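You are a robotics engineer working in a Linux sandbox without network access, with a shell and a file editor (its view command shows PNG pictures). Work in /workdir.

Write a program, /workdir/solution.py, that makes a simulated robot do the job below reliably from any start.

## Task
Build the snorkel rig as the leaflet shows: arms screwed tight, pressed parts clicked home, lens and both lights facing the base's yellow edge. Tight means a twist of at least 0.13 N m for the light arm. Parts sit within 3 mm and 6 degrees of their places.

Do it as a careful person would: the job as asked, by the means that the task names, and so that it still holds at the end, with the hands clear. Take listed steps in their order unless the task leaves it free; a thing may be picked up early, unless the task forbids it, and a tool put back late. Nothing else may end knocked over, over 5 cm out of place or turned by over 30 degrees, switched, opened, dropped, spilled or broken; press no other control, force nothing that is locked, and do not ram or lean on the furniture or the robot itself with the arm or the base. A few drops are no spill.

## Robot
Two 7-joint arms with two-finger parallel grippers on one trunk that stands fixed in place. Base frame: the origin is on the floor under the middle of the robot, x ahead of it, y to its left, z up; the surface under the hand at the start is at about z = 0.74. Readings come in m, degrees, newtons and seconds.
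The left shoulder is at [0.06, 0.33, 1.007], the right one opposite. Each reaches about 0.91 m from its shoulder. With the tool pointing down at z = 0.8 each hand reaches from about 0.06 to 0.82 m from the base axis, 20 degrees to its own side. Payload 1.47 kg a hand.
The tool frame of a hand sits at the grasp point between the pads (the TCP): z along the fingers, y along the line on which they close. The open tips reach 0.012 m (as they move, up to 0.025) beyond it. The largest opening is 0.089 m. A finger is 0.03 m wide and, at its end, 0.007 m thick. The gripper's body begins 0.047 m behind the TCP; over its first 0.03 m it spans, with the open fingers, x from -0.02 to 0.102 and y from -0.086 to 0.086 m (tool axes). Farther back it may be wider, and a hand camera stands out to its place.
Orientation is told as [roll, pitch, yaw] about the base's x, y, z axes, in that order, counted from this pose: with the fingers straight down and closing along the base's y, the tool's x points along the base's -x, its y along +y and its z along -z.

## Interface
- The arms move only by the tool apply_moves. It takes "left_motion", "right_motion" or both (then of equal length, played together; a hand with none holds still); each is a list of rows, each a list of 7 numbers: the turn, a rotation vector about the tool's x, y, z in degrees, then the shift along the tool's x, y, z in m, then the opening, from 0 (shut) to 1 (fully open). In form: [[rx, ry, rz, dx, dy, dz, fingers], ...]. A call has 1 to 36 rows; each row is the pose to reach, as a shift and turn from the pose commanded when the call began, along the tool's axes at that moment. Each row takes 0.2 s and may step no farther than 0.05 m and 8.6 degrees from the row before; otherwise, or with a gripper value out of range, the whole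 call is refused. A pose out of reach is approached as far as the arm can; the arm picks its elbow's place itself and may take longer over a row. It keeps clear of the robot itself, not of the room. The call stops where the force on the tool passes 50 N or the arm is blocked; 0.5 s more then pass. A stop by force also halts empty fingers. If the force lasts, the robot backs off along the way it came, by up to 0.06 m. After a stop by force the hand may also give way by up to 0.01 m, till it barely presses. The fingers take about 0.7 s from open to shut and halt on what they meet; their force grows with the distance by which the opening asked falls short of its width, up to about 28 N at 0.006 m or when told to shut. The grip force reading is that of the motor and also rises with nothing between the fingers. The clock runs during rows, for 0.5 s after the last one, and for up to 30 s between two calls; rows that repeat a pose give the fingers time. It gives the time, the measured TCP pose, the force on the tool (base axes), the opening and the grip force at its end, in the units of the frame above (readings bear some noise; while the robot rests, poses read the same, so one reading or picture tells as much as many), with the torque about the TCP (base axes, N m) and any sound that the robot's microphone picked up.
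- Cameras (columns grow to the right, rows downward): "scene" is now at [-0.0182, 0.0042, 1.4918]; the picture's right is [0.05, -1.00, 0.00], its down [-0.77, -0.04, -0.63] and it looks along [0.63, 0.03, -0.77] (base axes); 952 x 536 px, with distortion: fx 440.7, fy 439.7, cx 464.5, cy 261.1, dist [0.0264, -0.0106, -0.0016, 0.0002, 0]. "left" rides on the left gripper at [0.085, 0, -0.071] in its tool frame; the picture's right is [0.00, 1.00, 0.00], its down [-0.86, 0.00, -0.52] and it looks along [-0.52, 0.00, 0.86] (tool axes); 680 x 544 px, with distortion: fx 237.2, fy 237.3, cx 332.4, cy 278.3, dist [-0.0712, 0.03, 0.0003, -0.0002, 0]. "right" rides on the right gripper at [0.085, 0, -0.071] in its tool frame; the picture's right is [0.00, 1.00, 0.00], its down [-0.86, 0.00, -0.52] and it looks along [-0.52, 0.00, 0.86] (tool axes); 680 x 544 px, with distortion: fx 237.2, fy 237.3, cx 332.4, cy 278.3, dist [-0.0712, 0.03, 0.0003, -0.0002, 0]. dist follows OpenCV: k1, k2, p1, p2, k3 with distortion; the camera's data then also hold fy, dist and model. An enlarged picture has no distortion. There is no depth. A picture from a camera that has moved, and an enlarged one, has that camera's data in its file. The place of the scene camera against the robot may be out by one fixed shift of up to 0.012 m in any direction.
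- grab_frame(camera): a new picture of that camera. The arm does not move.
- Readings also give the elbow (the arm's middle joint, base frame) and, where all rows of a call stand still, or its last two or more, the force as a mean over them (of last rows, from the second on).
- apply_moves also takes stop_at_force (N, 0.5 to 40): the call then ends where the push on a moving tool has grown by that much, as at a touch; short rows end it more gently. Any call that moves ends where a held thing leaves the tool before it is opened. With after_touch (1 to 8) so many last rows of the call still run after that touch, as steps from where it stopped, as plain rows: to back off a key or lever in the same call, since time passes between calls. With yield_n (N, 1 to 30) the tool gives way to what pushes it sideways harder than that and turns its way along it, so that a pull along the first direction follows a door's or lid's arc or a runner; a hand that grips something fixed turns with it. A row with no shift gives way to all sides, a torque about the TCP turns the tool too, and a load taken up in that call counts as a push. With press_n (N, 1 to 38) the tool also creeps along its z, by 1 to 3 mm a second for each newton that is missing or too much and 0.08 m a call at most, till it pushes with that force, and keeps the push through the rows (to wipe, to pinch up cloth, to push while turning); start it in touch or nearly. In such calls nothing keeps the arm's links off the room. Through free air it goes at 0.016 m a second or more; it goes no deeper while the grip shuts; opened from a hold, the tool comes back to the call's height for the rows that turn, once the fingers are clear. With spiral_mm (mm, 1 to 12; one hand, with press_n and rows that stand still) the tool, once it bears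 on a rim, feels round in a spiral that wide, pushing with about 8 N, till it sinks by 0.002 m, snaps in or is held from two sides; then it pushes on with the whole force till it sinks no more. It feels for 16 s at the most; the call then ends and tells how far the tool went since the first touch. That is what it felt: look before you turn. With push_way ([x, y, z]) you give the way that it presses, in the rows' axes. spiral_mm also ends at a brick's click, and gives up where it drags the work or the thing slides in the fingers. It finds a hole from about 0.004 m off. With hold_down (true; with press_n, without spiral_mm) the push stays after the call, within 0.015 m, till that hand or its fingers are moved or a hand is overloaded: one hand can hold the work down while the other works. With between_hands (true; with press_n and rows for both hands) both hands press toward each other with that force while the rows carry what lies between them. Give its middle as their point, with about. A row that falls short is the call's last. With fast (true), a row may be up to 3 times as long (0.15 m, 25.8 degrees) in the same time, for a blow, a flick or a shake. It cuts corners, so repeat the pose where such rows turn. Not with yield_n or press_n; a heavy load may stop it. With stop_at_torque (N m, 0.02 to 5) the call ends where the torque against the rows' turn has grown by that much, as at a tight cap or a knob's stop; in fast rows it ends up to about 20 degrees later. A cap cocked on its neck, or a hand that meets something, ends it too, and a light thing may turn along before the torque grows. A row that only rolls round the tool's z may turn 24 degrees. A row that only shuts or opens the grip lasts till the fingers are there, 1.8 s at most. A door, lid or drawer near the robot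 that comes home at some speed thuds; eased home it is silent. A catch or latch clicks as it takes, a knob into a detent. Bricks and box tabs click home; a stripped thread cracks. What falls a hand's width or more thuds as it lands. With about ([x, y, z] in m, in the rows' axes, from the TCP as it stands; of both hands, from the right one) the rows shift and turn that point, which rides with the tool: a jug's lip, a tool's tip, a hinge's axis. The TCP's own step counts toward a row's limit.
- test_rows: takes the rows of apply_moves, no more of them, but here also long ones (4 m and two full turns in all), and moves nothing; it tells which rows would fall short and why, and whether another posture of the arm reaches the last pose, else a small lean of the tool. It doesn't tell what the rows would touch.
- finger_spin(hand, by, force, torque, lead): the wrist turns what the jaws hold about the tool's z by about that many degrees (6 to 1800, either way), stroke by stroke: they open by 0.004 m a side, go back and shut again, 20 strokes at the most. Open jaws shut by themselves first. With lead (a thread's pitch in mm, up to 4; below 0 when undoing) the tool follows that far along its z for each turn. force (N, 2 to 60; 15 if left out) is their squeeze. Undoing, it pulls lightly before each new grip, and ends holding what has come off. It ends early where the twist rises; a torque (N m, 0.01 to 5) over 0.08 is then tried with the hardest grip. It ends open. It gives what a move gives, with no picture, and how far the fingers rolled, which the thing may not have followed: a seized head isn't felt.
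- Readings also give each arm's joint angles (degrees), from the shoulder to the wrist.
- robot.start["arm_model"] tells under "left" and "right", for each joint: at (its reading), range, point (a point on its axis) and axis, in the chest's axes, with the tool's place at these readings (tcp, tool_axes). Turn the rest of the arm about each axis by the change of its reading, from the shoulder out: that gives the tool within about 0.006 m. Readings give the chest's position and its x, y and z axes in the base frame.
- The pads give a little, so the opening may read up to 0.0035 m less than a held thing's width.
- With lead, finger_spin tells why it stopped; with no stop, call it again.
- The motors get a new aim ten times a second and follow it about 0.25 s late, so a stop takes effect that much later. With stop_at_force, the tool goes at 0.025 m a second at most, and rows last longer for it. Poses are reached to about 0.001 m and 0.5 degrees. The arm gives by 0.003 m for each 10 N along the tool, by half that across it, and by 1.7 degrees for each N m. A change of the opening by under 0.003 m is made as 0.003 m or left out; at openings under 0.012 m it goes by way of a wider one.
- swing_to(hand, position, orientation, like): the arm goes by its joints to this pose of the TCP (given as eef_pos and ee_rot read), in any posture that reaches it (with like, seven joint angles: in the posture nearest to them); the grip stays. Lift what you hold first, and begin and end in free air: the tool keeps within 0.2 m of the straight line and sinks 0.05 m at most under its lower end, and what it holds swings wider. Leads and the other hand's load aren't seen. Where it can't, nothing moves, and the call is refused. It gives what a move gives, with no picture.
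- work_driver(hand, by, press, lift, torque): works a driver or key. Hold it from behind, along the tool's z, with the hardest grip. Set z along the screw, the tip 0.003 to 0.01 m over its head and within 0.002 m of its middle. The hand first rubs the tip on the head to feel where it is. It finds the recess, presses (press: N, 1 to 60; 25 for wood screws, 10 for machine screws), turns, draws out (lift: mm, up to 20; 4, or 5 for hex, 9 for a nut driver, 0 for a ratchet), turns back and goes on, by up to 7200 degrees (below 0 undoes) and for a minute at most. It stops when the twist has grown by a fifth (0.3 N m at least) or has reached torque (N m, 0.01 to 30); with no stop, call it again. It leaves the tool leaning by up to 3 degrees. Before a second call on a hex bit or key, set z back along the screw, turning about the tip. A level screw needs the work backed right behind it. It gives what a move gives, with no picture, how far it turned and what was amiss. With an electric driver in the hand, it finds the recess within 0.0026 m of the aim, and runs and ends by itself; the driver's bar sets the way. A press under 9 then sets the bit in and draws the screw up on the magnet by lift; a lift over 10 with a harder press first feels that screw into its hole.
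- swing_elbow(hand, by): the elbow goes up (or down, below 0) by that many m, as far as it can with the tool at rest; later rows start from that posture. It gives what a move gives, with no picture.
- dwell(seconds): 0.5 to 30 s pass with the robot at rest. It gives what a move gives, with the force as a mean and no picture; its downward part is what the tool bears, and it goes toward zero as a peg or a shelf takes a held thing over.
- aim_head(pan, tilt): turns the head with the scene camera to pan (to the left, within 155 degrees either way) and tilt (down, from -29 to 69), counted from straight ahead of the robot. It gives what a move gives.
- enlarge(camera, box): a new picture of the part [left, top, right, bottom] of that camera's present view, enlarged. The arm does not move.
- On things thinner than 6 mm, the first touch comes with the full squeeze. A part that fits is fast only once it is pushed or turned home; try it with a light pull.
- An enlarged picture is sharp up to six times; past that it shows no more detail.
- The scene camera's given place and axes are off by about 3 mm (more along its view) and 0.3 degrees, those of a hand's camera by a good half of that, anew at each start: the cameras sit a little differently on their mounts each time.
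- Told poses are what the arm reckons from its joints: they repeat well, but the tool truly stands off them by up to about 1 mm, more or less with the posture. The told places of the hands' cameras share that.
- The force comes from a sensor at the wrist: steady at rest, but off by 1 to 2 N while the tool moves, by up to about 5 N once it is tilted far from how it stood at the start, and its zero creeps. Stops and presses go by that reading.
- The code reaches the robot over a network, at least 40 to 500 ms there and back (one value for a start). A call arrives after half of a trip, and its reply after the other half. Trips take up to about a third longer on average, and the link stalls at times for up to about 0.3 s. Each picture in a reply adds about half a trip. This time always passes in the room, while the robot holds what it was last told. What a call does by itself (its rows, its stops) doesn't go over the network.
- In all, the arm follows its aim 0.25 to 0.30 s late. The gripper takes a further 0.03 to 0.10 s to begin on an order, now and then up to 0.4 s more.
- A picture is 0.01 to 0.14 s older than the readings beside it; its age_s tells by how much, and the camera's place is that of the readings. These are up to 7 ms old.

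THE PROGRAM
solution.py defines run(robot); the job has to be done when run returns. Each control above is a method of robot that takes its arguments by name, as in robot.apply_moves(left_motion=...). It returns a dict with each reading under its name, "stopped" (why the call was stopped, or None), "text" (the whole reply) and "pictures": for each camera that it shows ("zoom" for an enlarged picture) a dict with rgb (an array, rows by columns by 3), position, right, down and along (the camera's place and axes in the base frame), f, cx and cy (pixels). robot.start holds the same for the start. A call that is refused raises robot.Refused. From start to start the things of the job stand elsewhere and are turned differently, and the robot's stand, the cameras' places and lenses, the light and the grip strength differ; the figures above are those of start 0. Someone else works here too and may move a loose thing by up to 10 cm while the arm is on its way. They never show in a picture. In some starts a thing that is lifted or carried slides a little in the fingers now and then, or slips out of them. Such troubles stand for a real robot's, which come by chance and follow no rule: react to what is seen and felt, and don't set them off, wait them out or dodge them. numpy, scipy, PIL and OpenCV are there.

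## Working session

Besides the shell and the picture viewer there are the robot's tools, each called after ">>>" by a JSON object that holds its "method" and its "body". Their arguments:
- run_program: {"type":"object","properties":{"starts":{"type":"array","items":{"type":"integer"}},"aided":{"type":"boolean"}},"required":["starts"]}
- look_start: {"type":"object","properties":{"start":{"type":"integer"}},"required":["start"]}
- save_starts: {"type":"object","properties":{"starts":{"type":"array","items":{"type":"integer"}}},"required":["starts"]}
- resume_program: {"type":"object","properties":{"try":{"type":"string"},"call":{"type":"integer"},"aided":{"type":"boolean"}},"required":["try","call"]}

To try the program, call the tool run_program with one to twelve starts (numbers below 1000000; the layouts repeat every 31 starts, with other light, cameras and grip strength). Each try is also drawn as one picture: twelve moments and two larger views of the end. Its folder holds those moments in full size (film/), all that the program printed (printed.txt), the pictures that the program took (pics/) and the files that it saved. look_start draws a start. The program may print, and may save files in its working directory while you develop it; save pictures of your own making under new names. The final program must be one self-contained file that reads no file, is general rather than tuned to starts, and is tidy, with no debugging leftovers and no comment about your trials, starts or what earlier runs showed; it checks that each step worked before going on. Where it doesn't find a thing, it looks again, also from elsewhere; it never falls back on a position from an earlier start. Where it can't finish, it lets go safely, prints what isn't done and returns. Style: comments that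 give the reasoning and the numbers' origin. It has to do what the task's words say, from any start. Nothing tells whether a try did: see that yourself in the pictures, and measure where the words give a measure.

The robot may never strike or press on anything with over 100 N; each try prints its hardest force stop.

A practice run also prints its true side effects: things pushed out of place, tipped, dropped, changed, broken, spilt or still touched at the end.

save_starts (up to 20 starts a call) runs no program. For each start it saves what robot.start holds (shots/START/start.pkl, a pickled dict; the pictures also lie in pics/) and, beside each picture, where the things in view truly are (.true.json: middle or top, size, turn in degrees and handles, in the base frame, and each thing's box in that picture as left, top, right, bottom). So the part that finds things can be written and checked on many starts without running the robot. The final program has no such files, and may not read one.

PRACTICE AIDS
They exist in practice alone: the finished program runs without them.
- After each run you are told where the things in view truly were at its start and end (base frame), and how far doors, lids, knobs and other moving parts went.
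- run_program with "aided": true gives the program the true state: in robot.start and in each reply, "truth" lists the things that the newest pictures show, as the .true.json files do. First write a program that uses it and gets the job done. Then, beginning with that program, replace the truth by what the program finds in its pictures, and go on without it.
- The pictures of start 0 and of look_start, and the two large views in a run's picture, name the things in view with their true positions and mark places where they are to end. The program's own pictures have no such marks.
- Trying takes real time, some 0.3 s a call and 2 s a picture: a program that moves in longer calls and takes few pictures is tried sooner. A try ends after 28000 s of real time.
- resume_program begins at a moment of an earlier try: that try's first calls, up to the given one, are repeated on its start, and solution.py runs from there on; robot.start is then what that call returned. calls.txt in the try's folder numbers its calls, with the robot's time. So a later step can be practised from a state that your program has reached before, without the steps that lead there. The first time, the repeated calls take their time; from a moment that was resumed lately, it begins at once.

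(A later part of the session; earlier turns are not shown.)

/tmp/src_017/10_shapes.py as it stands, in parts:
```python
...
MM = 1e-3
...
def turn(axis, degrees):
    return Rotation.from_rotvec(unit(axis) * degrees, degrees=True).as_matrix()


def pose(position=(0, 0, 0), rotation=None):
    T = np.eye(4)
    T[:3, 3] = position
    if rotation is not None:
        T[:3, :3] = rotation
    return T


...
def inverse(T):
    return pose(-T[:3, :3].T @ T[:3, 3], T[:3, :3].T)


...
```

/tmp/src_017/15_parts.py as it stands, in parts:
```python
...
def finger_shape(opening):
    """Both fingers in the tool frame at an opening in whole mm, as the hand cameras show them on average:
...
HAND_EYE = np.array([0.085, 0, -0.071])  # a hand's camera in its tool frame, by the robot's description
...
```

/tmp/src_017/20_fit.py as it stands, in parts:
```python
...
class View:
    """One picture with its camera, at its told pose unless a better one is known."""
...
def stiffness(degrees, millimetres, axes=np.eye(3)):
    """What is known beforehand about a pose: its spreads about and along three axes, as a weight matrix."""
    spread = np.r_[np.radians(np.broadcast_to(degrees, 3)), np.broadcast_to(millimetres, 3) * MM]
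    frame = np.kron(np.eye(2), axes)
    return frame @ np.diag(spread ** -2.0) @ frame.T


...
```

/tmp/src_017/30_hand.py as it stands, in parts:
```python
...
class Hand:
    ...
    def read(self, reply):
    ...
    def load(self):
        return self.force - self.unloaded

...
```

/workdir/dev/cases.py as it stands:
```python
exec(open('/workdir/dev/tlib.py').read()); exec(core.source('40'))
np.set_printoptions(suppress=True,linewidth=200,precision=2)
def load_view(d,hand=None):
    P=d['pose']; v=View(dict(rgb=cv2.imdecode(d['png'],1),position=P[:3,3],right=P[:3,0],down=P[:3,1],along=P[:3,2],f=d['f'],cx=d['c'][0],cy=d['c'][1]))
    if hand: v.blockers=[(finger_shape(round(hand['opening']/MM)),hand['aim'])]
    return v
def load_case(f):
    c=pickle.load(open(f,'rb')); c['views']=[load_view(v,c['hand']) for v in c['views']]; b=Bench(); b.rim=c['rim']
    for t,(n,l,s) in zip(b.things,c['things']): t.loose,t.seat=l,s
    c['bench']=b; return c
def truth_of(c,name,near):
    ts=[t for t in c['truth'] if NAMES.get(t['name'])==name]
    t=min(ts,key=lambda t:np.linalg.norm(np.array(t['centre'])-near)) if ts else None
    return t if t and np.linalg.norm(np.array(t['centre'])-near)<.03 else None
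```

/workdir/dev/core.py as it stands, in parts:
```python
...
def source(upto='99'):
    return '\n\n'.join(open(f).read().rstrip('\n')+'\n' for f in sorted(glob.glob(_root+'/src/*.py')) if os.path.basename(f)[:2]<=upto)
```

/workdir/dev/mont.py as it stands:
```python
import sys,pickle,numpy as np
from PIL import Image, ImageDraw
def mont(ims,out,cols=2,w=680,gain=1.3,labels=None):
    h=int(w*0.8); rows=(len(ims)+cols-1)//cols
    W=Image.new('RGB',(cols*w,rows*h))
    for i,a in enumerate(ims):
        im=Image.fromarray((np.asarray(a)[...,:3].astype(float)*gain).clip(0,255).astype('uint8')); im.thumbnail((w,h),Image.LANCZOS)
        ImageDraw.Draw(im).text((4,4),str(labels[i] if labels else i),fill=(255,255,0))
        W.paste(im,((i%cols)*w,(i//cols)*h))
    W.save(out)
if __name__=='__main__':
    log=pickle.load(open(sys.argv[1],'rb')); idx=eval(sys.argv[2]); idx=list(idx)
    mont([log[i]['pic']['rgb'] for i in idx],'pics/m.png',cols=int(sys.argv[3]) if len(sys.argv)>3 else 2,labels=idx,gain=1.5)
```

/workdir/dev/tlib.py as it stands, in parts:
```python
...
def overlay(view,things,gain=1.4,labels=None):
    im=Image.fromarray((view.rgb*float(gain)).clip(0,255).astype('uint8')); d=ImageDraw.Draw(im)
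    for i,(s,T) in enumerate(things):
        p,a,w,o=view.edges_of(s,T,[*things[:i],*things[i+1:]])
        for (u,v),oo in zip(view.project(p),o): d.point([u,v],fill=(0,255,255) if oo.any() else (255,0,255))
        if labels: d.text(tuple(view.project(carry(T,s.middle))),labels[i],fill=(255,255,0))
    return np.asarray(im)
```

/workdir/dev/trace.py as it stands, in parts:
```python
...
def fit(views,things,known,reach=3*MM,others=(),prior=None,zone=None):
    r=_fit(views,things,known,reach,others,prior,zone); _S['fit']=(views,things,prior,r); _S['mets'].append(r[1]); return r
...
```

```bash
cd /workdir && dev/nt 017_start2 017_start8 017_start9 017_start12 2>&1 | cut -c1-200 | head -120
```

```text
## 017_start2
16c14 SEEK far 23s rest:0.00 camera:0.58 housing:0.62 #1
215c123 == filter [-8 -26.6 14.4]
260c146 apply r SPIRAL d[0.8 -0.4 -1.7] F[-0.1, 0.7, 1.0] Tz0.01 w4.9 sank
351c199 == bar [0 0 95.5]
390c214 TROUBLE the hand met something over the bar
390c214 == bar [0 0 95.5]
419c223 TROUBLE the hand met something over the bar
419c223 == bar [0 0 95.5]
435c229 LOW inspect bar l [762.2 97.5 753.6]y-80.7l1.5 d[-0.2 0 0 ]r[-0.1 -3.3 0 ] 0.6 n3 err[0 -0.6 0.1]y0t0/2 #48
859c365 == float [-100 0 162]
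872c375 LOW inspect float l d[1 -0.2 3 ]r[0.1 0.4 0 ] 0.62 n2 err[3.1 0 2.7]t0/0 #84
882c383 SLID hold float w45.5 d[-3.7 0 1.5]r[-0.1 -0.1 0 ] [0.56 0.79] err[0 0.8 0.3]t1/0 #85
943c418 == level [0 0 104]
981c440 apply l SPIRAL d[-0.8 0 0.5] F[-0.4, -0.2, 1.5] Tz-0.01 w25.9 sank
990c449 == light [-100 0 207.5]
1001c454 NEAR l wrist off 79 gap 150 [796 382 807]y163l[-15 -46] [-55 77 62 86 -90 17 22]
1004c456 NEAR l wrist off 80 gap 126 [812 378 792]y162l[-16 -48] [-52 81 61 81 -91 14 19]
1032c476 == light [100 0 207.5]
1081c505 NEAR r wrist off 65 gap 227 [401 56 801]y-90l[40 0] [-41 78 75 131 -88 30 -3]
1122c532 END cpu223
## 017_start8
16c14 SEEK far 12s #1
35c18 == housing [0 0 11]
60c35 SLID hold housing w38.1 d[-0.2 0 7.1]r[0 -3.1 -0.1] [0.57 0.87] err[0.5 -0.7 -1.3]y-0t3/3 #5
218c144 == filter [-8 -26.6 14.4]
258c166 apply r SPIRAL d[-0.8 1.2 -1.3] F[0.0, -0.2, 0.8] Tz-0.01 w4.8 sank
351c221 == bar [0 0 95.5]
363c226 NEAR l wrist off 33 gap 143 [650 75 823]y81l[-31 2] [-37 91 91 87 -69 69 -52]
372c230 LOW inspect bar l d[0 -0.5 -0.2]r[0.1 0 0.1] 0.61 n2 err[-0.2 -2 0.1]y-1t0/0 #53
390c233 TROUBLE the bar slipped out of the hand
390c233 == bar [0 0 95.5]
395c239 SEEK far 1s bar:0.84 [645 27.9 741.9]y83.7l3.1 err[-2.4 1 2.4]y-0t0/3 #54
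430c250 LOW inspect bar l d[-0.1 -0.4 -0.4]r[0.1 0 0 ] 0.58 n3 err[0.7 0 -0.1]y0t0/0 #57
466c264 == arm [-100 0 104]
487c281 LOW rig d[-1.6 -0.1 0.5]r[0.2 0.1 -0.1] met0.49/23 err[-1.3 0 0.2]y-0t0/0 #66
587c290 == arm [100 0 104]
728c317 LOW verify arm loose d[-0.3 -1.5 3.3]r[-0.3 -0.1 -0.1] [0.67 0.67 1 ] err[0.5 0.5 0.5]t0/0 #74
728c317 TROUBLE the arm isn't home
728c317 == arm [100 0 104]
743c328 LOW inspect arm l d[-0.5 0.4 -1.3]r[-0.2 -0.2 -0.1] 0.55 n3 err[-0.5 1.2 -1.9]t0/0 #76
1000c454 == light [-100 0 207.5]
1016c463 NEAR l wrist off 45 gap 273 [501 396 829]y75l[-37 11] [-87 99 97 108 -58 95 -80]
1022c465 NEAR l wrist off 45 gap 257 [494 383 813]y73l[-35 9] [-89 100 96 113 -62 92 -80]
1055c486 == light [100 0 207.5]
1075c495 NEAR l wrist off 37 gap 285 [527 446 829]y61l[-34 19] [-75 98 101 87 -59 110 -98]
1080c497 NEAR l wrist off 38 gap 272 [520 436 813]y61l[-34 19] [-77 99 99 91 -60 108 -97]
1122c519 END cpu203
## 017_start9
15c14 SEEK far 13s #1
213c122 == filter [-8 -26.6 14.4]
256c144 apply r SPIRAL d[0.2 -0.6 -1.1] F[-0.1, -1.0, 0.9] Tz-0.02 w4.9 sank
932c420 == light [-100 0 207.5]
988c454 STUCK
1013c473 == light [100 0 207.5]
1082c513 END cpu153
## 017_start12
13c14 SEEK far 31s rest:0.00 camera:0.00 housing:0.61 #1
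49c18 == housing [0 0 11]
56c25 SEEK far 6s camera:0.00 #3
106c53 == cartridge [33.2 0 14.8]
114c60 SEEK far 6s camera:0.00 #10
164c80 apply r SPIRAL d[-1.4 -2.1 0.1] F[-0.3, 2.0, 0.7] Tz-0.02 w28.8 sank
169c84 == camera [-8 0 14.8]
173c90 SEEK far 5s camera:0.00 #17
173c90 HUNT camera
186c94 SEEK near 20s camera:0.00 #18
207c97 SEEK near 20s camera:0.00 #19
231c100 SEEK near 9s camera:0.00 #20
248c105 SEEK near 19s camera:0.00 #21
275c109 SEEK near 21s camera:0.00 #22
299c112 SEEK near 19s camera:0.00 #23
321c115 SEEK near 21s camera:0.00 #24
346c118 SEEK near 17s camera:0.00 #25
372c122 SEEK near 19s camera:0.56 [712.7 74.3 789.4]y70.4l132.4 #26
402c127 LOW inspect camera l [692.3 49.7 797.8]y89.6l134.3 d[-17.2 -13.6 7.8]r[16.1 -3.5 19.2] 0.42 n1 #27
402c127 TROUBLE the camera isn't where it was
402c127 == camera [-8 0 14.8]
426c134 SEEK far 5s camera:0.00 #28
426c134 HUNT camera
438c138 SEEK near 18s camera:0.00 #29
458c141 SEEK near 17s camera:0.00 #30
476c144 SEEK near 17s camera:0.00 #31
496c147 SEEK near 16s camera:0.00 #32
521c152 SEEK near 17s camera:0.00 #33
546c157 SEEK near 17s camera:0.00 #34
566c160 SEEK near 18s camera:0.00 #35
588c163 SEEK near 18s camera:0.00 #36
609c166 SEEK near 17s camera:0.00 #37
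636c172 SEEK near 18s camera:0.54 [782.3 -5.5 793.4]y169.9l177.0 #38
662c176 LOW inspect camera r [767.7 -2.2 803.7]y179.7l174.9 d[-13.1 4.8 10.4]r[3.5 -4 9.7] 0.47 n1 #39
662c176 TROUBLE the camera isn't where it was
662c176 == camera [-8 0 14.8]
684c182 SEEK far 5s camera:0.00 #40
684c182 HUNT camera
696c185 SEEK near 18s camera:0.00 #41
717c188 SEEK near 16s camera:0.00 #42
744c193 SEEK near 21s camera:0.00 #43
774c197 SEEK near 19s camera:0.00 #44
800c201 SEEK near 18s camera:0.00 #45
826c205 SEEK near 18s camera:0.00 #46
846c208 SEEK near 18s camera:0.00 #47
868c211 SEEK near 19s camera:0.00 #48
890c214 SEEK near 17s camera:0.00 #49
916c218 SEEK near 19s camera:0.00 #50
942c222 SEEK near 0s camera:0.00 #51
950c226 SEEK near 4s camera:0.77 [728.6 -316.2 740 ]y-131.2l0.1 err[0.8 0.6 0.2]y-0t0/0 #52
972c238 NOGO r [454 83 878]y-171l[0 0] 2s q[-28 44 55 81 -37 73 131] at [671 -232 912]y78l[0 0] the camera slipped out of the hand
972c238 TROUBLE the camera slipped out of the hand
972c238 == camera [-8 0 14.8]
975c244 SEEK far 5s camera:0.00 #55
975c244 HUNT camera
987c247 SEEK near 20s camera:0.00 #56
1011c252 SEEK near 19s camera:0.00 #57
1040c257 SEEK near 1s camera:0.91 [697.5 -271.7 740.1]y-115.2l0.1 err[0.8 0.1 0.3]y-0t0/0 #58
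1074c277 == lid [0 0 47.2]
1097c294 SLID hold lid w44.8 d[-0.7 -0.1 3 ]r[0 -0.4 0.1] [0.73 0.93] err[0.7 0 1.2]y-0t1/0 #67
1118c309 == filter [-8 -26.6 14.4]
1161c331 apply r SPIRAL d[-1.2 -1.8 -0.7] F[-0.1, 4.0, 0.7] Tz-0.01 w5.2 sank
1165c335 LOW verify filter loose d[1.2 -0.6 13.1]r[-4.8 0.4 0.1] [0.34 0.68 0.86] err[-0.4 -2.7 14.6]y-0t0/5 #79
```

```bash
cd /workdir && cat dev/t_seek.py dev/ov.py; W=200 dev/lg 017_start2 | sed -n '/===== bar/,/===== arm/p'; ls runs/017_start12/ov | head -30
```

```text
exec(open('/workdir/dev/cases.py').read().replace("source('40')","source('28')"))
exec(open('/workdir/dev/t_survey.py').read().split("ims=[]")[1].split("if __name__")[0])
for f_ in sys.argv[1:]:
    c=load_case(f_); v=c['views'][0]; C=np.array([.6,0,.74]); rgb=table_colour(v)
    t0=time.time(); f=Finder(v,rgb,C); b=Bench(); b.find_table(f); b.seek(f,[t for t in b.things if t.pose is None],FROM_AFAR); t1=time.time()
    sc={t:f.rating(t.kind,t.pose,b.bodies(t)) if t.pose is not None else 0 for t in b.things if t.kind.name!='leaflet'}
    print(f_,round(t1-t0,1),' '.join(f"{t.kind.name}:{s:.2f}" for t,s in sc.items() if s<.75)); print('   ',compare(b,c['truth']))
    k=952/v.size[0]; P=v.pose
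    h=View(dict(rgb=cv2.resize(v.rgb,None,fx=k,fy=k,interpolation=cv2.INTER_AREA),position=P[:3,3],right=P[:3,0],down=P[:3,1],along=P[:3,2],f=v.focal[0]*k,cx=(v.centre[0]+.5)*k-.5,cy=(v.centre[1]+.5)*k-.5))
    t0=time.time(); f=Finder(h,rgb,C); d=b.review(f)
    print('    half',round(k,2),round(time.time()-t0,1),'doubtful',[t.kind.name for t in d],' '.join(f"{t.kind.name}:{f.score(t.kind,t.pose,b.bodies(t))[0]:.2f}" for t in b.placed() if t.kind.name!='leaflet' and f.score(t.kind,t.pose,b.bodies(t))[0]<.62),len(b.covered),np.round(b.free_spots(),2)[:,:2].tolist())
import sys,glob; sys.path.insert(0,'/workdir/dev')
from mont import *
run=sys.argv[1]; idx=list(eval(sys.argv[2])) if ',' in sys.argv[2] or 'range' in sys.argv[2] else [int(sys.argv[2])]
fs=[glob.glob(f'runs/{run}/ov/{i:03d}_*')[0] for i in idx]
cols=int(sys.argv[3]) if len(sys.argv)>3 else 2
mont([Image.open(f) for f in fs],'pics/m.png',cols=cols,w=min(680,1500//cols) if cols>1 else 1400,gain=1.0,labels=['']*len(fs))
351c199 ===== bar [0 0 95.5] cpu60
358c201 swing r [-76 -33 27 121 15 89 -14] [-142 52 136 119 -34 101 40] 3s 
358c202 route bar 0.2s l12(3.4)d6w28 l10(1.8)d6w28
366c206 go l [764 113 831]y98l[-10 -6] 8s 
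366c207 inspect bar l [762.1 97.4 753.5]y99.2l1.7 d[-10.4 -0.2 10 ]r[1.2 6.4 0.7] 0.82 n1 err[0.3 -0.7 0 ]y0t0/2 #45
366c207 route bar 0.1s l19(2.2)d16w28 l20(1.8)d16w28
375c209 go l [760 122 830]y99l[-19 -2] 9s 
375c210 inspect bar l [762 97.4 753.5]y99.2l1.5 d[-0.1 0 0 ]r[0 -0.1 0 ] 0.79 n2 err[0.2 -0.7 0 ]y0t0/2 #46
390c214 TROUBLE the hand met something over the bar
390c214 ===== bar [0 0 95.5] cpu78
395c216 route bar 0.1s l19(2.5)d16w28 l20(2.1)d16w28
399c218 go l [760 123 830]y-81l[-19 -2] 5s 
399c219 inspect bar l [761.9 97.5 753.6]y99.2l1.9 d[0 0.1 0.1]r[-0.1 0.4 0 ] 0.77 n3 err[0.2 -0.6 0.1]y0t0/2 #47
419c223 TROUBLE the hand met something over the bar
419c223 ===== bar [0 0 95.5] cpu92
423c225 ROUTE bar 6.2s l18(3.9)d3w10 l20(3.6)d3w10 l0(2.3)d6w28 l0(1.6)d6w28
435c228 go l [747 94 846]y-171l[4 -18] 12s 
435c229 LOW inspect bar l [762.2 97.5 753.6]y-80.7l1.5 d[-0.2 0 0 ]r[-0.1 -3.3 0 ] 0.6 n3 err[0 -0.6 0.1]y0t0/2 #48
454c232 inspect bar l d[0.1 0 -0.4]r[0.1 0.9 -0.1] 0.68 n3 err[0.1 -0.6 -0.3]y0t0/1 #49
472c235 ROUTE bar held 4.4s l20(3.1)d3w10 l0(2.3)d6w28 l0(1.6)d6w28
483c237 go l [400 -102 800]y90l[-20 0] 11s 
483c238 hold bar w10.1 d[0.2 0.1 1.8]r[-0.5 0 0.2] [0.66 0.81] err[-0.1 -0.8 1.9]y-0t1/0 #50
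492c245 inspect bar l d[-0.1 -0.5 0.1]r[-0.1 0.2 -0.1] 0.78 n1 err[-0.1 -0.5 0.6]y-0t0/0 #51
492c245 route bar 0.3s l0(2.3)d6w28 l0(1.6)d6w28
499c248 go l [400 -100 827]y180l[0 0] 7s 
499c249 inspect bar l [400.7 -99 739.6]y-179.9l0.0 d[0.8 1.5 -0.5]r[0.1 -0.2 0.1] 0.71 n2 err[0.7 1 0.1]y0t0/0 #52
510c252 inspect bar l d[-0.7 -1.2 -0.4]r[-0.1 0.2 0.2] 0.65 n3 err[0 -0.2 -0.3]y0t0/0 #53
529c257 go l [635 84 902]y93l[0 0] 4s 
529c261 hold bar w28.0 d[0.2 0 -0.2]r[0 -0.1 0.1] [0.9] err[0.3 0.4 -0.8]y-0t0/0 #54
529c261 rig d[-1.7 0.3 -0.8]r[0 0.3 0.2] met0.75/7 err[-0.6 -0.1 -0.2]y0t0/0 #55
529c261 mouth base d[0.1 0.1 0.1]r[0 0 0] met0.64 #56 #57
537c263 apply l d[0.3 -0.4 -0.1] F[0.0, -0.5, 0.9] Tz0.03 w28.0 FORCE 
540c266 verify bar seated d[0.3 0.6 -0.5]r[0.2 0.5 -0.1] [0.95 0.95 1 ] err[0.6 -0.6 -0.6]y0t0/1 #58
540c266 ===== arm [-100 0 104] cpu158
001_survey.jpg
002_in_base.jpg
003_survey.jpg
004_in_housing.jpg
005_in_housing.jpg
006_hold_housing.jpg
007_rig.jpg
008_mouth_housing.jpg
009_ver_housing.jpg
010_survey.jpg
011_in_cartridge.jpg
012_in_cartridge.jpg
013_hold_cartridge.jpg
014_rig.jpg
015_mouth_cartridge.jpg
016_ver_cartridge.jpg
017_survey.jpg
018_survey.jpg
019_survey.jpg
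020_survey.jpg
021_survey.jpg
022_survey.jpg
023_survey.jpg
024_survey.jpg
025_survey.jpg
026_survey.jpg
027_in_camera.jpg
028_survey.jpg
029_survey.jpg
030_survey.jpg
```

View /workdir/runs/017_start12/ov/001_survey.jpg

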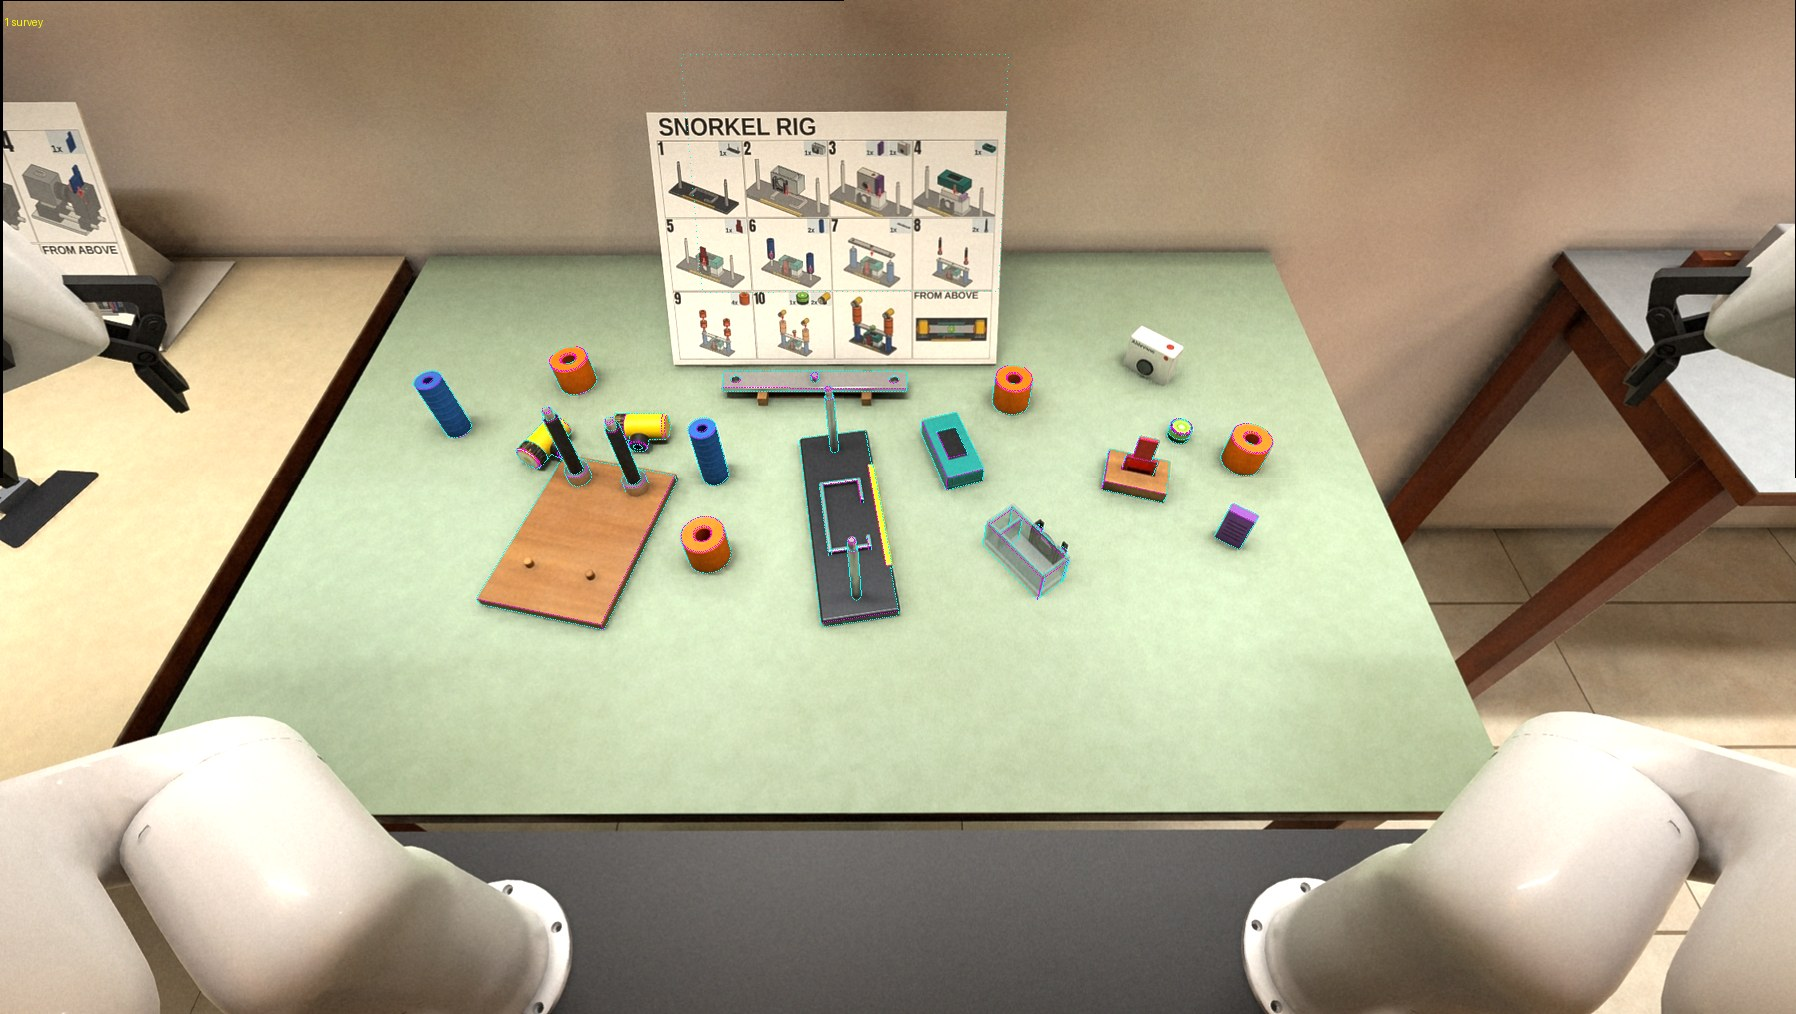

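```bash
cd /workdir && cat dev/t_cal.py dev/tlib.py dev/core.py; grep -h "mount" runs/01[3-7]*/log.txt | cut -c1-100 | sed 's/  */ /g' | head -60; ls runs/017_start11/pics | head -30
```

```text
exec(open('/workdir/dev/tlib.py').read()); exec(core.source('40'))
np.set_printoptions(suppress=True,linewidth=200,precision=1)
c,s_=np.cos(np.radians(31.15)),np.sin(np.radians(31.15))
NOM=pose((.085,0,-.071),np.array([[0,1,0],[-c,0,-s_],[-s_,0,c]]).T)
def cal(pic):
    v=View(pic); v.told=NOM; v.remount(np.eye(4))
    T,met=fit([v],[(finger_shape(89),np.eye(4))],stiffness(.17,(1.1,1.1,1.8),NOM[:3,:3]),4*MM)
    return inverse(T)@NOM,met
d=pickle.load(open('shots/1/start.pkl','rb')); M={}
for h in('left','right'):
    M[h],met=cal(d['pictures'][h]); x=offset_from(M[h],NOM,NOM[:3,3]); print(h,np.degrees(x[:3]).round(2),x[3:]*1e3,met)
for l in pickle.load(open('runs/006_start1/log.pkl','rb')):
    k=KINDS.get(l['name']); 
    if k is None or k.name=='light': continue
    E=pose(l['pos'],Rotation.from_euler('xyz',l['rot'],degrees=True).as_matrix()@HANGING); v=View(l['pic']); B=v.told@inverse(NOM)
    v.told=B@M[l['hand']]; v.remount(np.eye(4))
    t=min([t for t in l['truth'] if NAMES.get(t['name'])==k.name],key=lambda t:np.linalg.norm(np.array(t['centre'])-l['pos']))
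    best=None
    for a in(0,180):
        R=turn(UP,t['yaw']+a); T=pose(np.array(t['centre'])-R@k.shape.middle,R); r=fit([v],[(k.shape,T)],stiffness((.3,.3,2) if k.name!='bar' else 8,5),4*MM)
        if best is None or r[1]>best[1]: best=r
    e=(carry(best[0],k.shape.middle)-t['centre'])*1e3; dd=(B[:3,3]-E[:3,3])*1e3
    print(k.name,l['hand'][0],'camerr',e,'eeferr',e-dd,'B-E',dd,np.degrees(offset_from(B,E,E[:3,3])[:3]),round(best[1],2))
import sys; sys.path.insert(0,'/workdir/dev')
import core,pickle,json,glob,time
from PIL import Image, ImageDraw
from mont import mont
NAMES={'rig base':'base','white dive camera':'camera','anti-fog cartridge':'cartridge','dive filter':'filter','bridge bar':'bar','blue grip':'grip','orange float':'float','dive housing':'housing','housing lid':'lid','bubble level':'level','light arm':'arm','dive light':'light'}
def overlay(view,things,gain=1.4,labels=None):
    im=Image.fromarray((view.rgb*float(gain)).clip(0,255).astype('uint8')); d=ImageDraw.Draw(im)
    for i,(s,T) in enumerate(things):
        p,a,w,o=view.edges_of(s,T,[*things[:i],*things[i+1:]])
        for (u,v),oo in zip(view.project(p),o): d.point([u,v],fill=(0,255,255) if oo.any() else (255,0,255))
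        if labels: d.text(tuple(view.project(carry(T,s.middle))),labels[i],fill=(255,255,0))
    return np.asarray(im)
import glob,os
_root=os.path.dirname(os.path.dirname(os.path.abspath(__file__)))
def source(upto='99'):
    return '\n\n'.join(open(f).read().rstrip('\n')+'\n' for f in sorted(glob.glob(_root+'/src/*.py')) if os.path.basename(f)[:2]<=upto)
[0s c2] mount left d[ 0.6 0.2 -0.6]r[-0. -0. -0.] 0.7518663185251744
[4s c5] mount right d[-0.7 0.5 3.2]r[ 0.1 -0.1 -0.1] 0.7692240859068283
[0s c2] mount left d[ 0.4 1. -1.2]r[-0.1 -0. -0. ] 0.8160727364498487
[6s c6] mount right d[-1.7 -0.2 1.7]r[ 0.3 -0. -0.1] 0.7426277129561446
[0s c2] mount left d[ 1.4 -0.9 -1.9]r[-0. 0. -0.1] 0.769581934573761
[4s c5] mount right d[-1.6 0.1 1.6]r[ 0.1 -0. -0.1] 0.7667697851548542
[0s c2] mount left d[ 1.1 -1. -2.3]r[ 0.1 -0. -0. ] 0.8005046047301504
[5s c5] mount right d[-0.1 -0.5 -0.7]r[-0. -0. -0.] 0.7997520509356489
[0s c2] mount left d[ 0. -0.6 -1.2]r[-0.2 -0. 0.2] 0.8035359872644314
[5s c6] mount right d[ 1.2 -0.2 -0.4]r[ 0. -0. 0.] 0.7653691810635411
[0s c2] mount left d[-1.7 -1.2 -0.9]r[-0.2 -0. 0.1] 0.7782028099092771
[5s c6] mount right d[-0.6 1.1 2.5]r[ 0.1 0. -0.1] 0.799214605722793
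[0s c2] mount left d[ 1.1 -1. -2.3]r[ 0.1 -0. -0. ] 0.8060183049986236
[7s c5] mount right d[-0.1 -0.5 -0.7]r[-0. -0. -0.] 0.8057959972236366
[0s c2] mount left d[ 0.1 -0.6 -1.2]r[-0.2 -0. 0.2] 0.8021415033797047
[6s c6] mount right d[ 1.2 -0.2 -0.4]r[ 0. -0. 0.] 0.761951274710163
[0s c2] mount left d[ 0.6 0.2 -0.6]r[-0. -0. -0.] 0.75
[6s c6] mount right d[-0.7 0.5 3.2]r[ 0.1 -0.1 -0.1] 0.77
[0s c2] mount left d[ 1.1 -0.9 -2.3]r[ 0.1 -0. -0. ] 0.8
[7s c6] mount right d[-0.1 -0.5 -0.7]r[-0. -0. 0.] 0.8
[0s c2] mount left d[ 0.6 0.2 -0.6]r[-0. -0. -0.] 0.75
[6s c6] mount right d[-0.7 0.5 3.2]r[ 0.1 -0.1 -0.1] 0.77
[0s c2] mount left d[ 0.4 1. -1.2]r[-0.1 -0. -0.1] 0.82
[7s c6] mount right d[-1.7 -0.2 1.7]r[ 0.3 -0. -0.1] 0.74
[0s c2] mount left d[-0.9 0.3 -0. ]r[ 0.1 -0. -0.1] 0.79
[7s c6] mount right d[ 0.4 -0. 0.1]r[-0. -0. -0.] 0.78
[0s c2] mount left d[ 0.5 1.2 -3. ]r[-0. -0. -0.1] 0.75
[5s c6] mount right d[-1.8 1.4 3.6]r[ 0.1 0. -0. ] 0.78
[0s c2] mount left d[-2.8 -1.1 2.4]r[-0. -0.1 -0. ] 0.8
[6s c6] mount right d[0.4 0.7 0.7]r[-0.1 -0. 0.1] 0.83
[0s c2] mount left d[ 0.7 -1.9 -0. ]r[ 0.1 -0. 0. ] 0.8
[6s c6] mount right d[-0.6 0.4 1.6]r[ 0.1 -0. -0. ] 0.78
[0s c2] mount left d[0.7 1.9 1.1]r[-0. -0.1 -0. ] 0.81
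[8s c6] mount right d[ 1.1 -0. -1.8]r[ 0. -0. -0.] 0.76
[0s c2] mount left d[ 0.3 -0.2 -2. ]r[ 0.1 0. -0.1] 0.82
[7s c6] mount right d[ 2.8 0.4 -0.4]r[-0.1 0. 0.1] 0.57
[0s c2] mount left d[-2.1 0.4 1.5]r[-0.1 -0. 0.1] 0.75
[5s c6] mount right d[ 0.3 -0.3 0.1]r[ 0.1 -0.1 -0. ] 0.82
[0s c2] mount left d[ 1.4 -0.9 -1.9]r[-0. 0. -0.1] 0.77
[6s c6] mount right d[-1.3 -0. 1.4]r[ 0.1 -0. -0. ] 0.76
[0s c2] mount left d[ 1.2 -0.4 -1.2]r[-0. -0. 0.] 0.79
[6s c6] mount right d[-1.8 0.6 0.9]r[-0.1 -0.1 -0. ] 0.78
[0s c2] mount left d[ 0.1 -0.6 -1.2]r[-0.2 -0. 0.2] 0.8
[6s c6] mount right d[ 1.2 -0.2 -0.4]r[ 0. -0. 0.] 0.76
[0s c2] mount left d[-2.1 -0.5 2.6]r[-0.2 -0. 0. ] 0.78
[7s c6] mount right d[-1.4 1. 0.2]r[-0. -0. -0.] 0.76
[0s c2] mount left d[-0.2 0.9 1.4]r[-0.1 -0. 0.1] 0.77
[7s c6] mount right d[-0. -1.3 -1.4]r[ 0.2 -0.1 -0. ] 0.77
000_left.json
000_left.png
000_right.json
000_right.png
000_scene.json
000_scene.png
001_zoom.json
001_zoom.png
002_zoom.json
002_zoom.png
006_zoom.json
006_zoom.png
007_zoom.json
007_zoom.png
012_scene.json
012_scene.png
013_zoom.json
013_zoom.png
014_zoom.json
014_zoom.png
015_zoom.json
015_zoom.png
016_zoom.json
016_zoom.png
020_zoom.json
020_zoom.png
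023_zoom.json
023_zoom.png
028_zoom.json
028_zoom.png
```

```bash
cd /workdir && cat > dev/t_cal2.py <<'EOF'
exec(open('/workdir/dev/tlib.py').read()); exec(core.source('30'))
np.set_printoptions(suppress=True,linewidth=200,precision=1)
NOM=pose(HAND_EYE, turn(Y, -31.15) @ np.array([Y, -X, Z]).T)
def pic(run,i):
    f=glob.glob(f'runs/{run}/pics/{i:03d}_zoom.png')[0]; d=json.load(open(f[:-3]+'json')); d['rgb']=np.array(Image.open(f).convert('RGB')); return d
def pairs(run):
    n=sorted(int(f.split('/')[-1][:3]) for f in glob.glob(f'runs/{run}/pics/0[01]*_zoom.png'))[:4]
    return [[View(pic(run,i),NOM) for i in n[k:k+2]] for k in (0,2)]
fingers=finger_shape(89)
RUNS=sorted(glob.glob('runs/016_*')+glob.glob('runs/017_*')+glob.glob('runs/018_*')+['runs/013_start5','runs/013_start6','runs/013_start4'])
if __name__=='__main__':
  for r in RUNS:
    r=r[5:]
    for h,vs in zip('lr',pairs(r)):
        out=[]
        for sh in [np.zeros(3),*np.vstack([np.eye(3),-np.eye(3)])*2.5*MM]:
            T,met=fit(vs,[(fingers,pose(sh))],stiffness(.17,(1.1,1.1,1.8),NOM[:3,:3]),4*MM if not sh.any() else 2*MM,prior=np.eye(4))
            out.append((met,(inverse(T)@NOM-NOM)[:3,3]*1e3))
        print(r,h,f'{out[0][0]:.2f}',out[0][1],'best',f'{max(out,key=first)[0]:.2f}',max(out,key=first)[1],np.round([o[0] for o in out],2)*100)
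EOF
python3 dev/t_cal2.py
```

```text
013_start4 l 0.80 [ 1.1 -1.  -2.3] best 0.80 [ 1.1 -1.  -2.3] [80. 60. 63. 80. 72. 38. 60.]
013_start4 r 0.80 [-0.1 -0.5 -0.7] best 0.80 [-0.1 -0.5 -0.7] [80. 80. 43. 80. 76. 39. 72.]
013_start5 l 0.80 [ 0.  -0.6 -1.2] best 0.81 [ 0.1 -0.6 -1.2] [80. 62. 76. 80. 81. 40. 71.]
013_start5 r 0.77 [ 1.2 -0.2 -0.4] best 0.77 [ 1.2 -0.2 -0.4] [77. 34. 55. 76. 76. 29. 76.]
013_start6 l 0.78 [-1.7 -1.2 -0.9] best 0.78 [-1.7 -1.2 -0.9] [78. 78. 78. 77. 36. 25. 40.]
013_start6 r 0.80 [-0.6  1.1  2.5] best 0.80 [-0.6  1.1  2.5] [80. 47. 34. 62. 45. 80. 80.]
016_start0 l 0.75 [ 0.6  0.2 -0.6] best 0.76 [ 0.6  0.1 -0.6] [75. 75. 18. 75. 76. 51. 60.]
016_start0 r 0.77 [-0.7  0.5  3.2] best 0.77 [-0.7  0.5  3.2] [77. 77. 29. 56. 39. 36. 77.]
016_start1 l 0.82 [ 0.4  1.  -1.2] best 0.82 [ 0.4  1.  -1.2] [82. 62. 37. 82. 58. 82. 75.]
016_start1 r 0.74 [-1.7 -0.2  1.7] best 0.74 [-1.7 -0.2  1.7] [74. 74. 34. 74. 35. 45. 74.]
016_start17 l 0.79 [-0.9  0.3 -0. ] best 0.79 [-0.9  0.3 -0. ] [79. 79. 37. 79. 56. 58. 79.]
016_start17 r 0.78 [ 0.4 -0.   0.1] best 0.78 [ 0.5 -0.   0.1] [78. 78. 18. 78. 78. 29. 78.]
016_start34 l 0.75 [ 0.5  1.2 -3. ] best 0.75 [ 0.5  1.2 -3. ] [75. 48. 29. 75. 42. 74. 61.]
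016_start34 r 0.78 [-1.8  1.4  3.6] best 0.78 [-1.8  1.4  3.6] [78. 77. 39. 46. 57. 67. 58.]
016_start38 l 0.80 [-2.8 -1.1  2.4] best 0.80 [-2.8 -1.1  2.4] [80. 80. 57. 59. 55. 57. 65.]
016_start38 r 0.83 [0.4 0.7 0.7] best 0.83 [0.4 0.7 0.7] [83. 63. 41. 83. 83. 83. 83.]
016_start44 l 0.80 [ 0.7 -1.9 -0. ] best 0.80 [ 0.7 -1.9 -0. ] [80. 38. 80. 58. 45. 41. 62.]
016_start44 r 0.78 [-0.6  0.4  1.6] best 0.80 [-0.5  0.3  1.7] [78. 78. 39. 62. 80. 51. 78.]
017_start10 l 0.81 [0.7 1.9 1.1] best 0.81 [0.7 1.9 1.1] [81. 38. 37. 40. 48. 80. 60.]
017_start10 r 0.76 [ 1.1 -0.  -1.8] best 0.76 [ 1.1 -0.  -1.8] [76. 76. 48. 76. 76. 47. 60.]
017_start11 l 0.82 [ 0.3 -0.2 -2. ] best 0.83 [ 0.3 -0.2 -1.9] [82. 82. 44. 81. 83. 42. 74.]
017_start11 r 0.57 [ 2.8  0.4 -0.4] best 0.69 [ 3.8 -0.2 -2. ] [57. 37. 51. 50. 69. 44. 55.]
017_start12 l 0.75 [-2.1  0.4  1.5] best 0.76 [-2.1  0.4  1.5] [75. 75. 46. 76. 41. 34. 75.]
017_start12 r 0.82 [ 0.3 -0.3  0.1] best 0.83 [ 0.2 -0.3  0.1] [82. 83. 81. 82. 82. 47. 82.]
017_start2 l 0.77 [ 1.4 -0.9 -1.9] best 0.77 [ 1.4 -0.9 -1.9] [77. 47. 52. 77. 77. 41. 62.]
017_start2 r 0.76 [-1.3 -0.   1.4] best 0.76 [-1.3 -0.   1.4] [76. 76. 49. 60. 41. 50. 76.]
017_start3 l 0.79 [ 1.2 -0.4 -1.2] best 0.81 [ 1.3 -0.6 -1.2] [79. 65. 58. 79. 81. 57. 70.]
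017_start3 r 0.78 [-1.8  0.6  0.9] best 0.79 [-1.8  0.6  0.9] [78. 79. 52. 57. 47. 53. 62.]
017_start5 l 0.80 [ 0.1 -0.6 -1.2] best 0.80 [ 0.1 -0.6 -1.2] [80. 62. 76. 80. 80. 42. 71.]
017_start5 r 0.76 [ 1.2 -0.2 -0.4] best 0.76 [ 1.2 -0.2 -0.4] [76. 34. 54. 75. 75. 32. 75.]
017_start8 l 0.78 [-2.1 -0.5  2.6] best 0.78 [-2.1 -0.5  2.6] [78. 77. 54. 59. 38. 49. 78.]
017_start8 r 0.76 [-1.4  1.   0.2] best 0.76 [-1.4  1.   0.2] [76. 76. 34. 34. 45. 76. 33.]
017_start9 l 0.77 [-0.2  0.9  1.4] best 0.77 [-0.2  0.9  1.4] [77. 77. 26. 77. 46. 77. 77.]
017_start9 r 0.77 [-0.  -1.3 -1.4] best 0.77 [-0.  -1.3 -1.4] [77. 48. 76. 77. 42. 28. 42.]
```

```bash
cd /workdir && cat > /tmp/a.py <<'EOF'
exec(open('/workdir/dev/t_cal2.py').read().split("if __name__")[0])
for r,k in (('017_start11',1),('016_start34',1),('016_start38',0)):
    vs=pairs(r)[k]; out=[]; t0=time.time()
    for sh in itertools.product((-3,0,3),repeat=3):
        T,met=fit(vs,[(fingers,pose(np.array(sh)*MM))],stiffness(.17,(1.6,1.6,2.4),NOM[:3,:3]),3*MM,prior=np.eye(4))
        out.append((met,(inverse(T)@NOM-NOM)[:3,3]*1e3,T))
    out.sort(key=first,reverse=True); print(r,round(time.time()-t0,1),[(round(o[0],2),o[1].round(1).tolist()) for o in out[:12:2]])
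    if k==1 and '11' in r: mont([Image.fromarray(overlay(v,[(fingers,out[0][2])],2.5)) for v in vs],'pics/m.png',cols=2,w=750,gain=1.0,labels=['',''])
EOF
python3 /tmp/a.py
```

```text
017_start11 1.3 [(np.float64(0.85), [5.0, -1.0, -3.2]), (np.float64(0.74), [4.9, -1.1, 0.4]), (np.float64(0.64), [3.3, -2.3, -0.9]), (np.float64(0.54), [0.4, 1.2, 1.3]), (np.float64(0.52), [0.1, 2.1, 2.5]), (np.float64(0.51), [0.2, 1.9, 2.0])]
016_start34 1.1 [(np.float64(0.79), [-1.8, 1.4, 3.6]), (np.float64(0.78), [-1.8, 1.4, 3.6]), (np.float64(0.78), [-1.8, 1.4, 3.6]), (np.float64(0.61), [0.5, 0.6, 2.2]), (np.float64(0.57), [0.7, 0.2, 1.3]), (np.float64(0.55), [1.8, -1.4, -1.5])]
016_start38 1.0 [(np.float64(0.81), [-2.8, -1.1, 2.5]), (np.float64(0.81), [-2.8, -1.1, 2.4]), (np.float64(0.79), [-2.6, -1.1, 2.5]), (np.float64(0.7), [-1.9, -0.7, 2.4]), (np.float64(0.65), [-2.7, -1.0, -1.6]), (np.float64(0.63), [2.1, -2.8, -0.8])]
```

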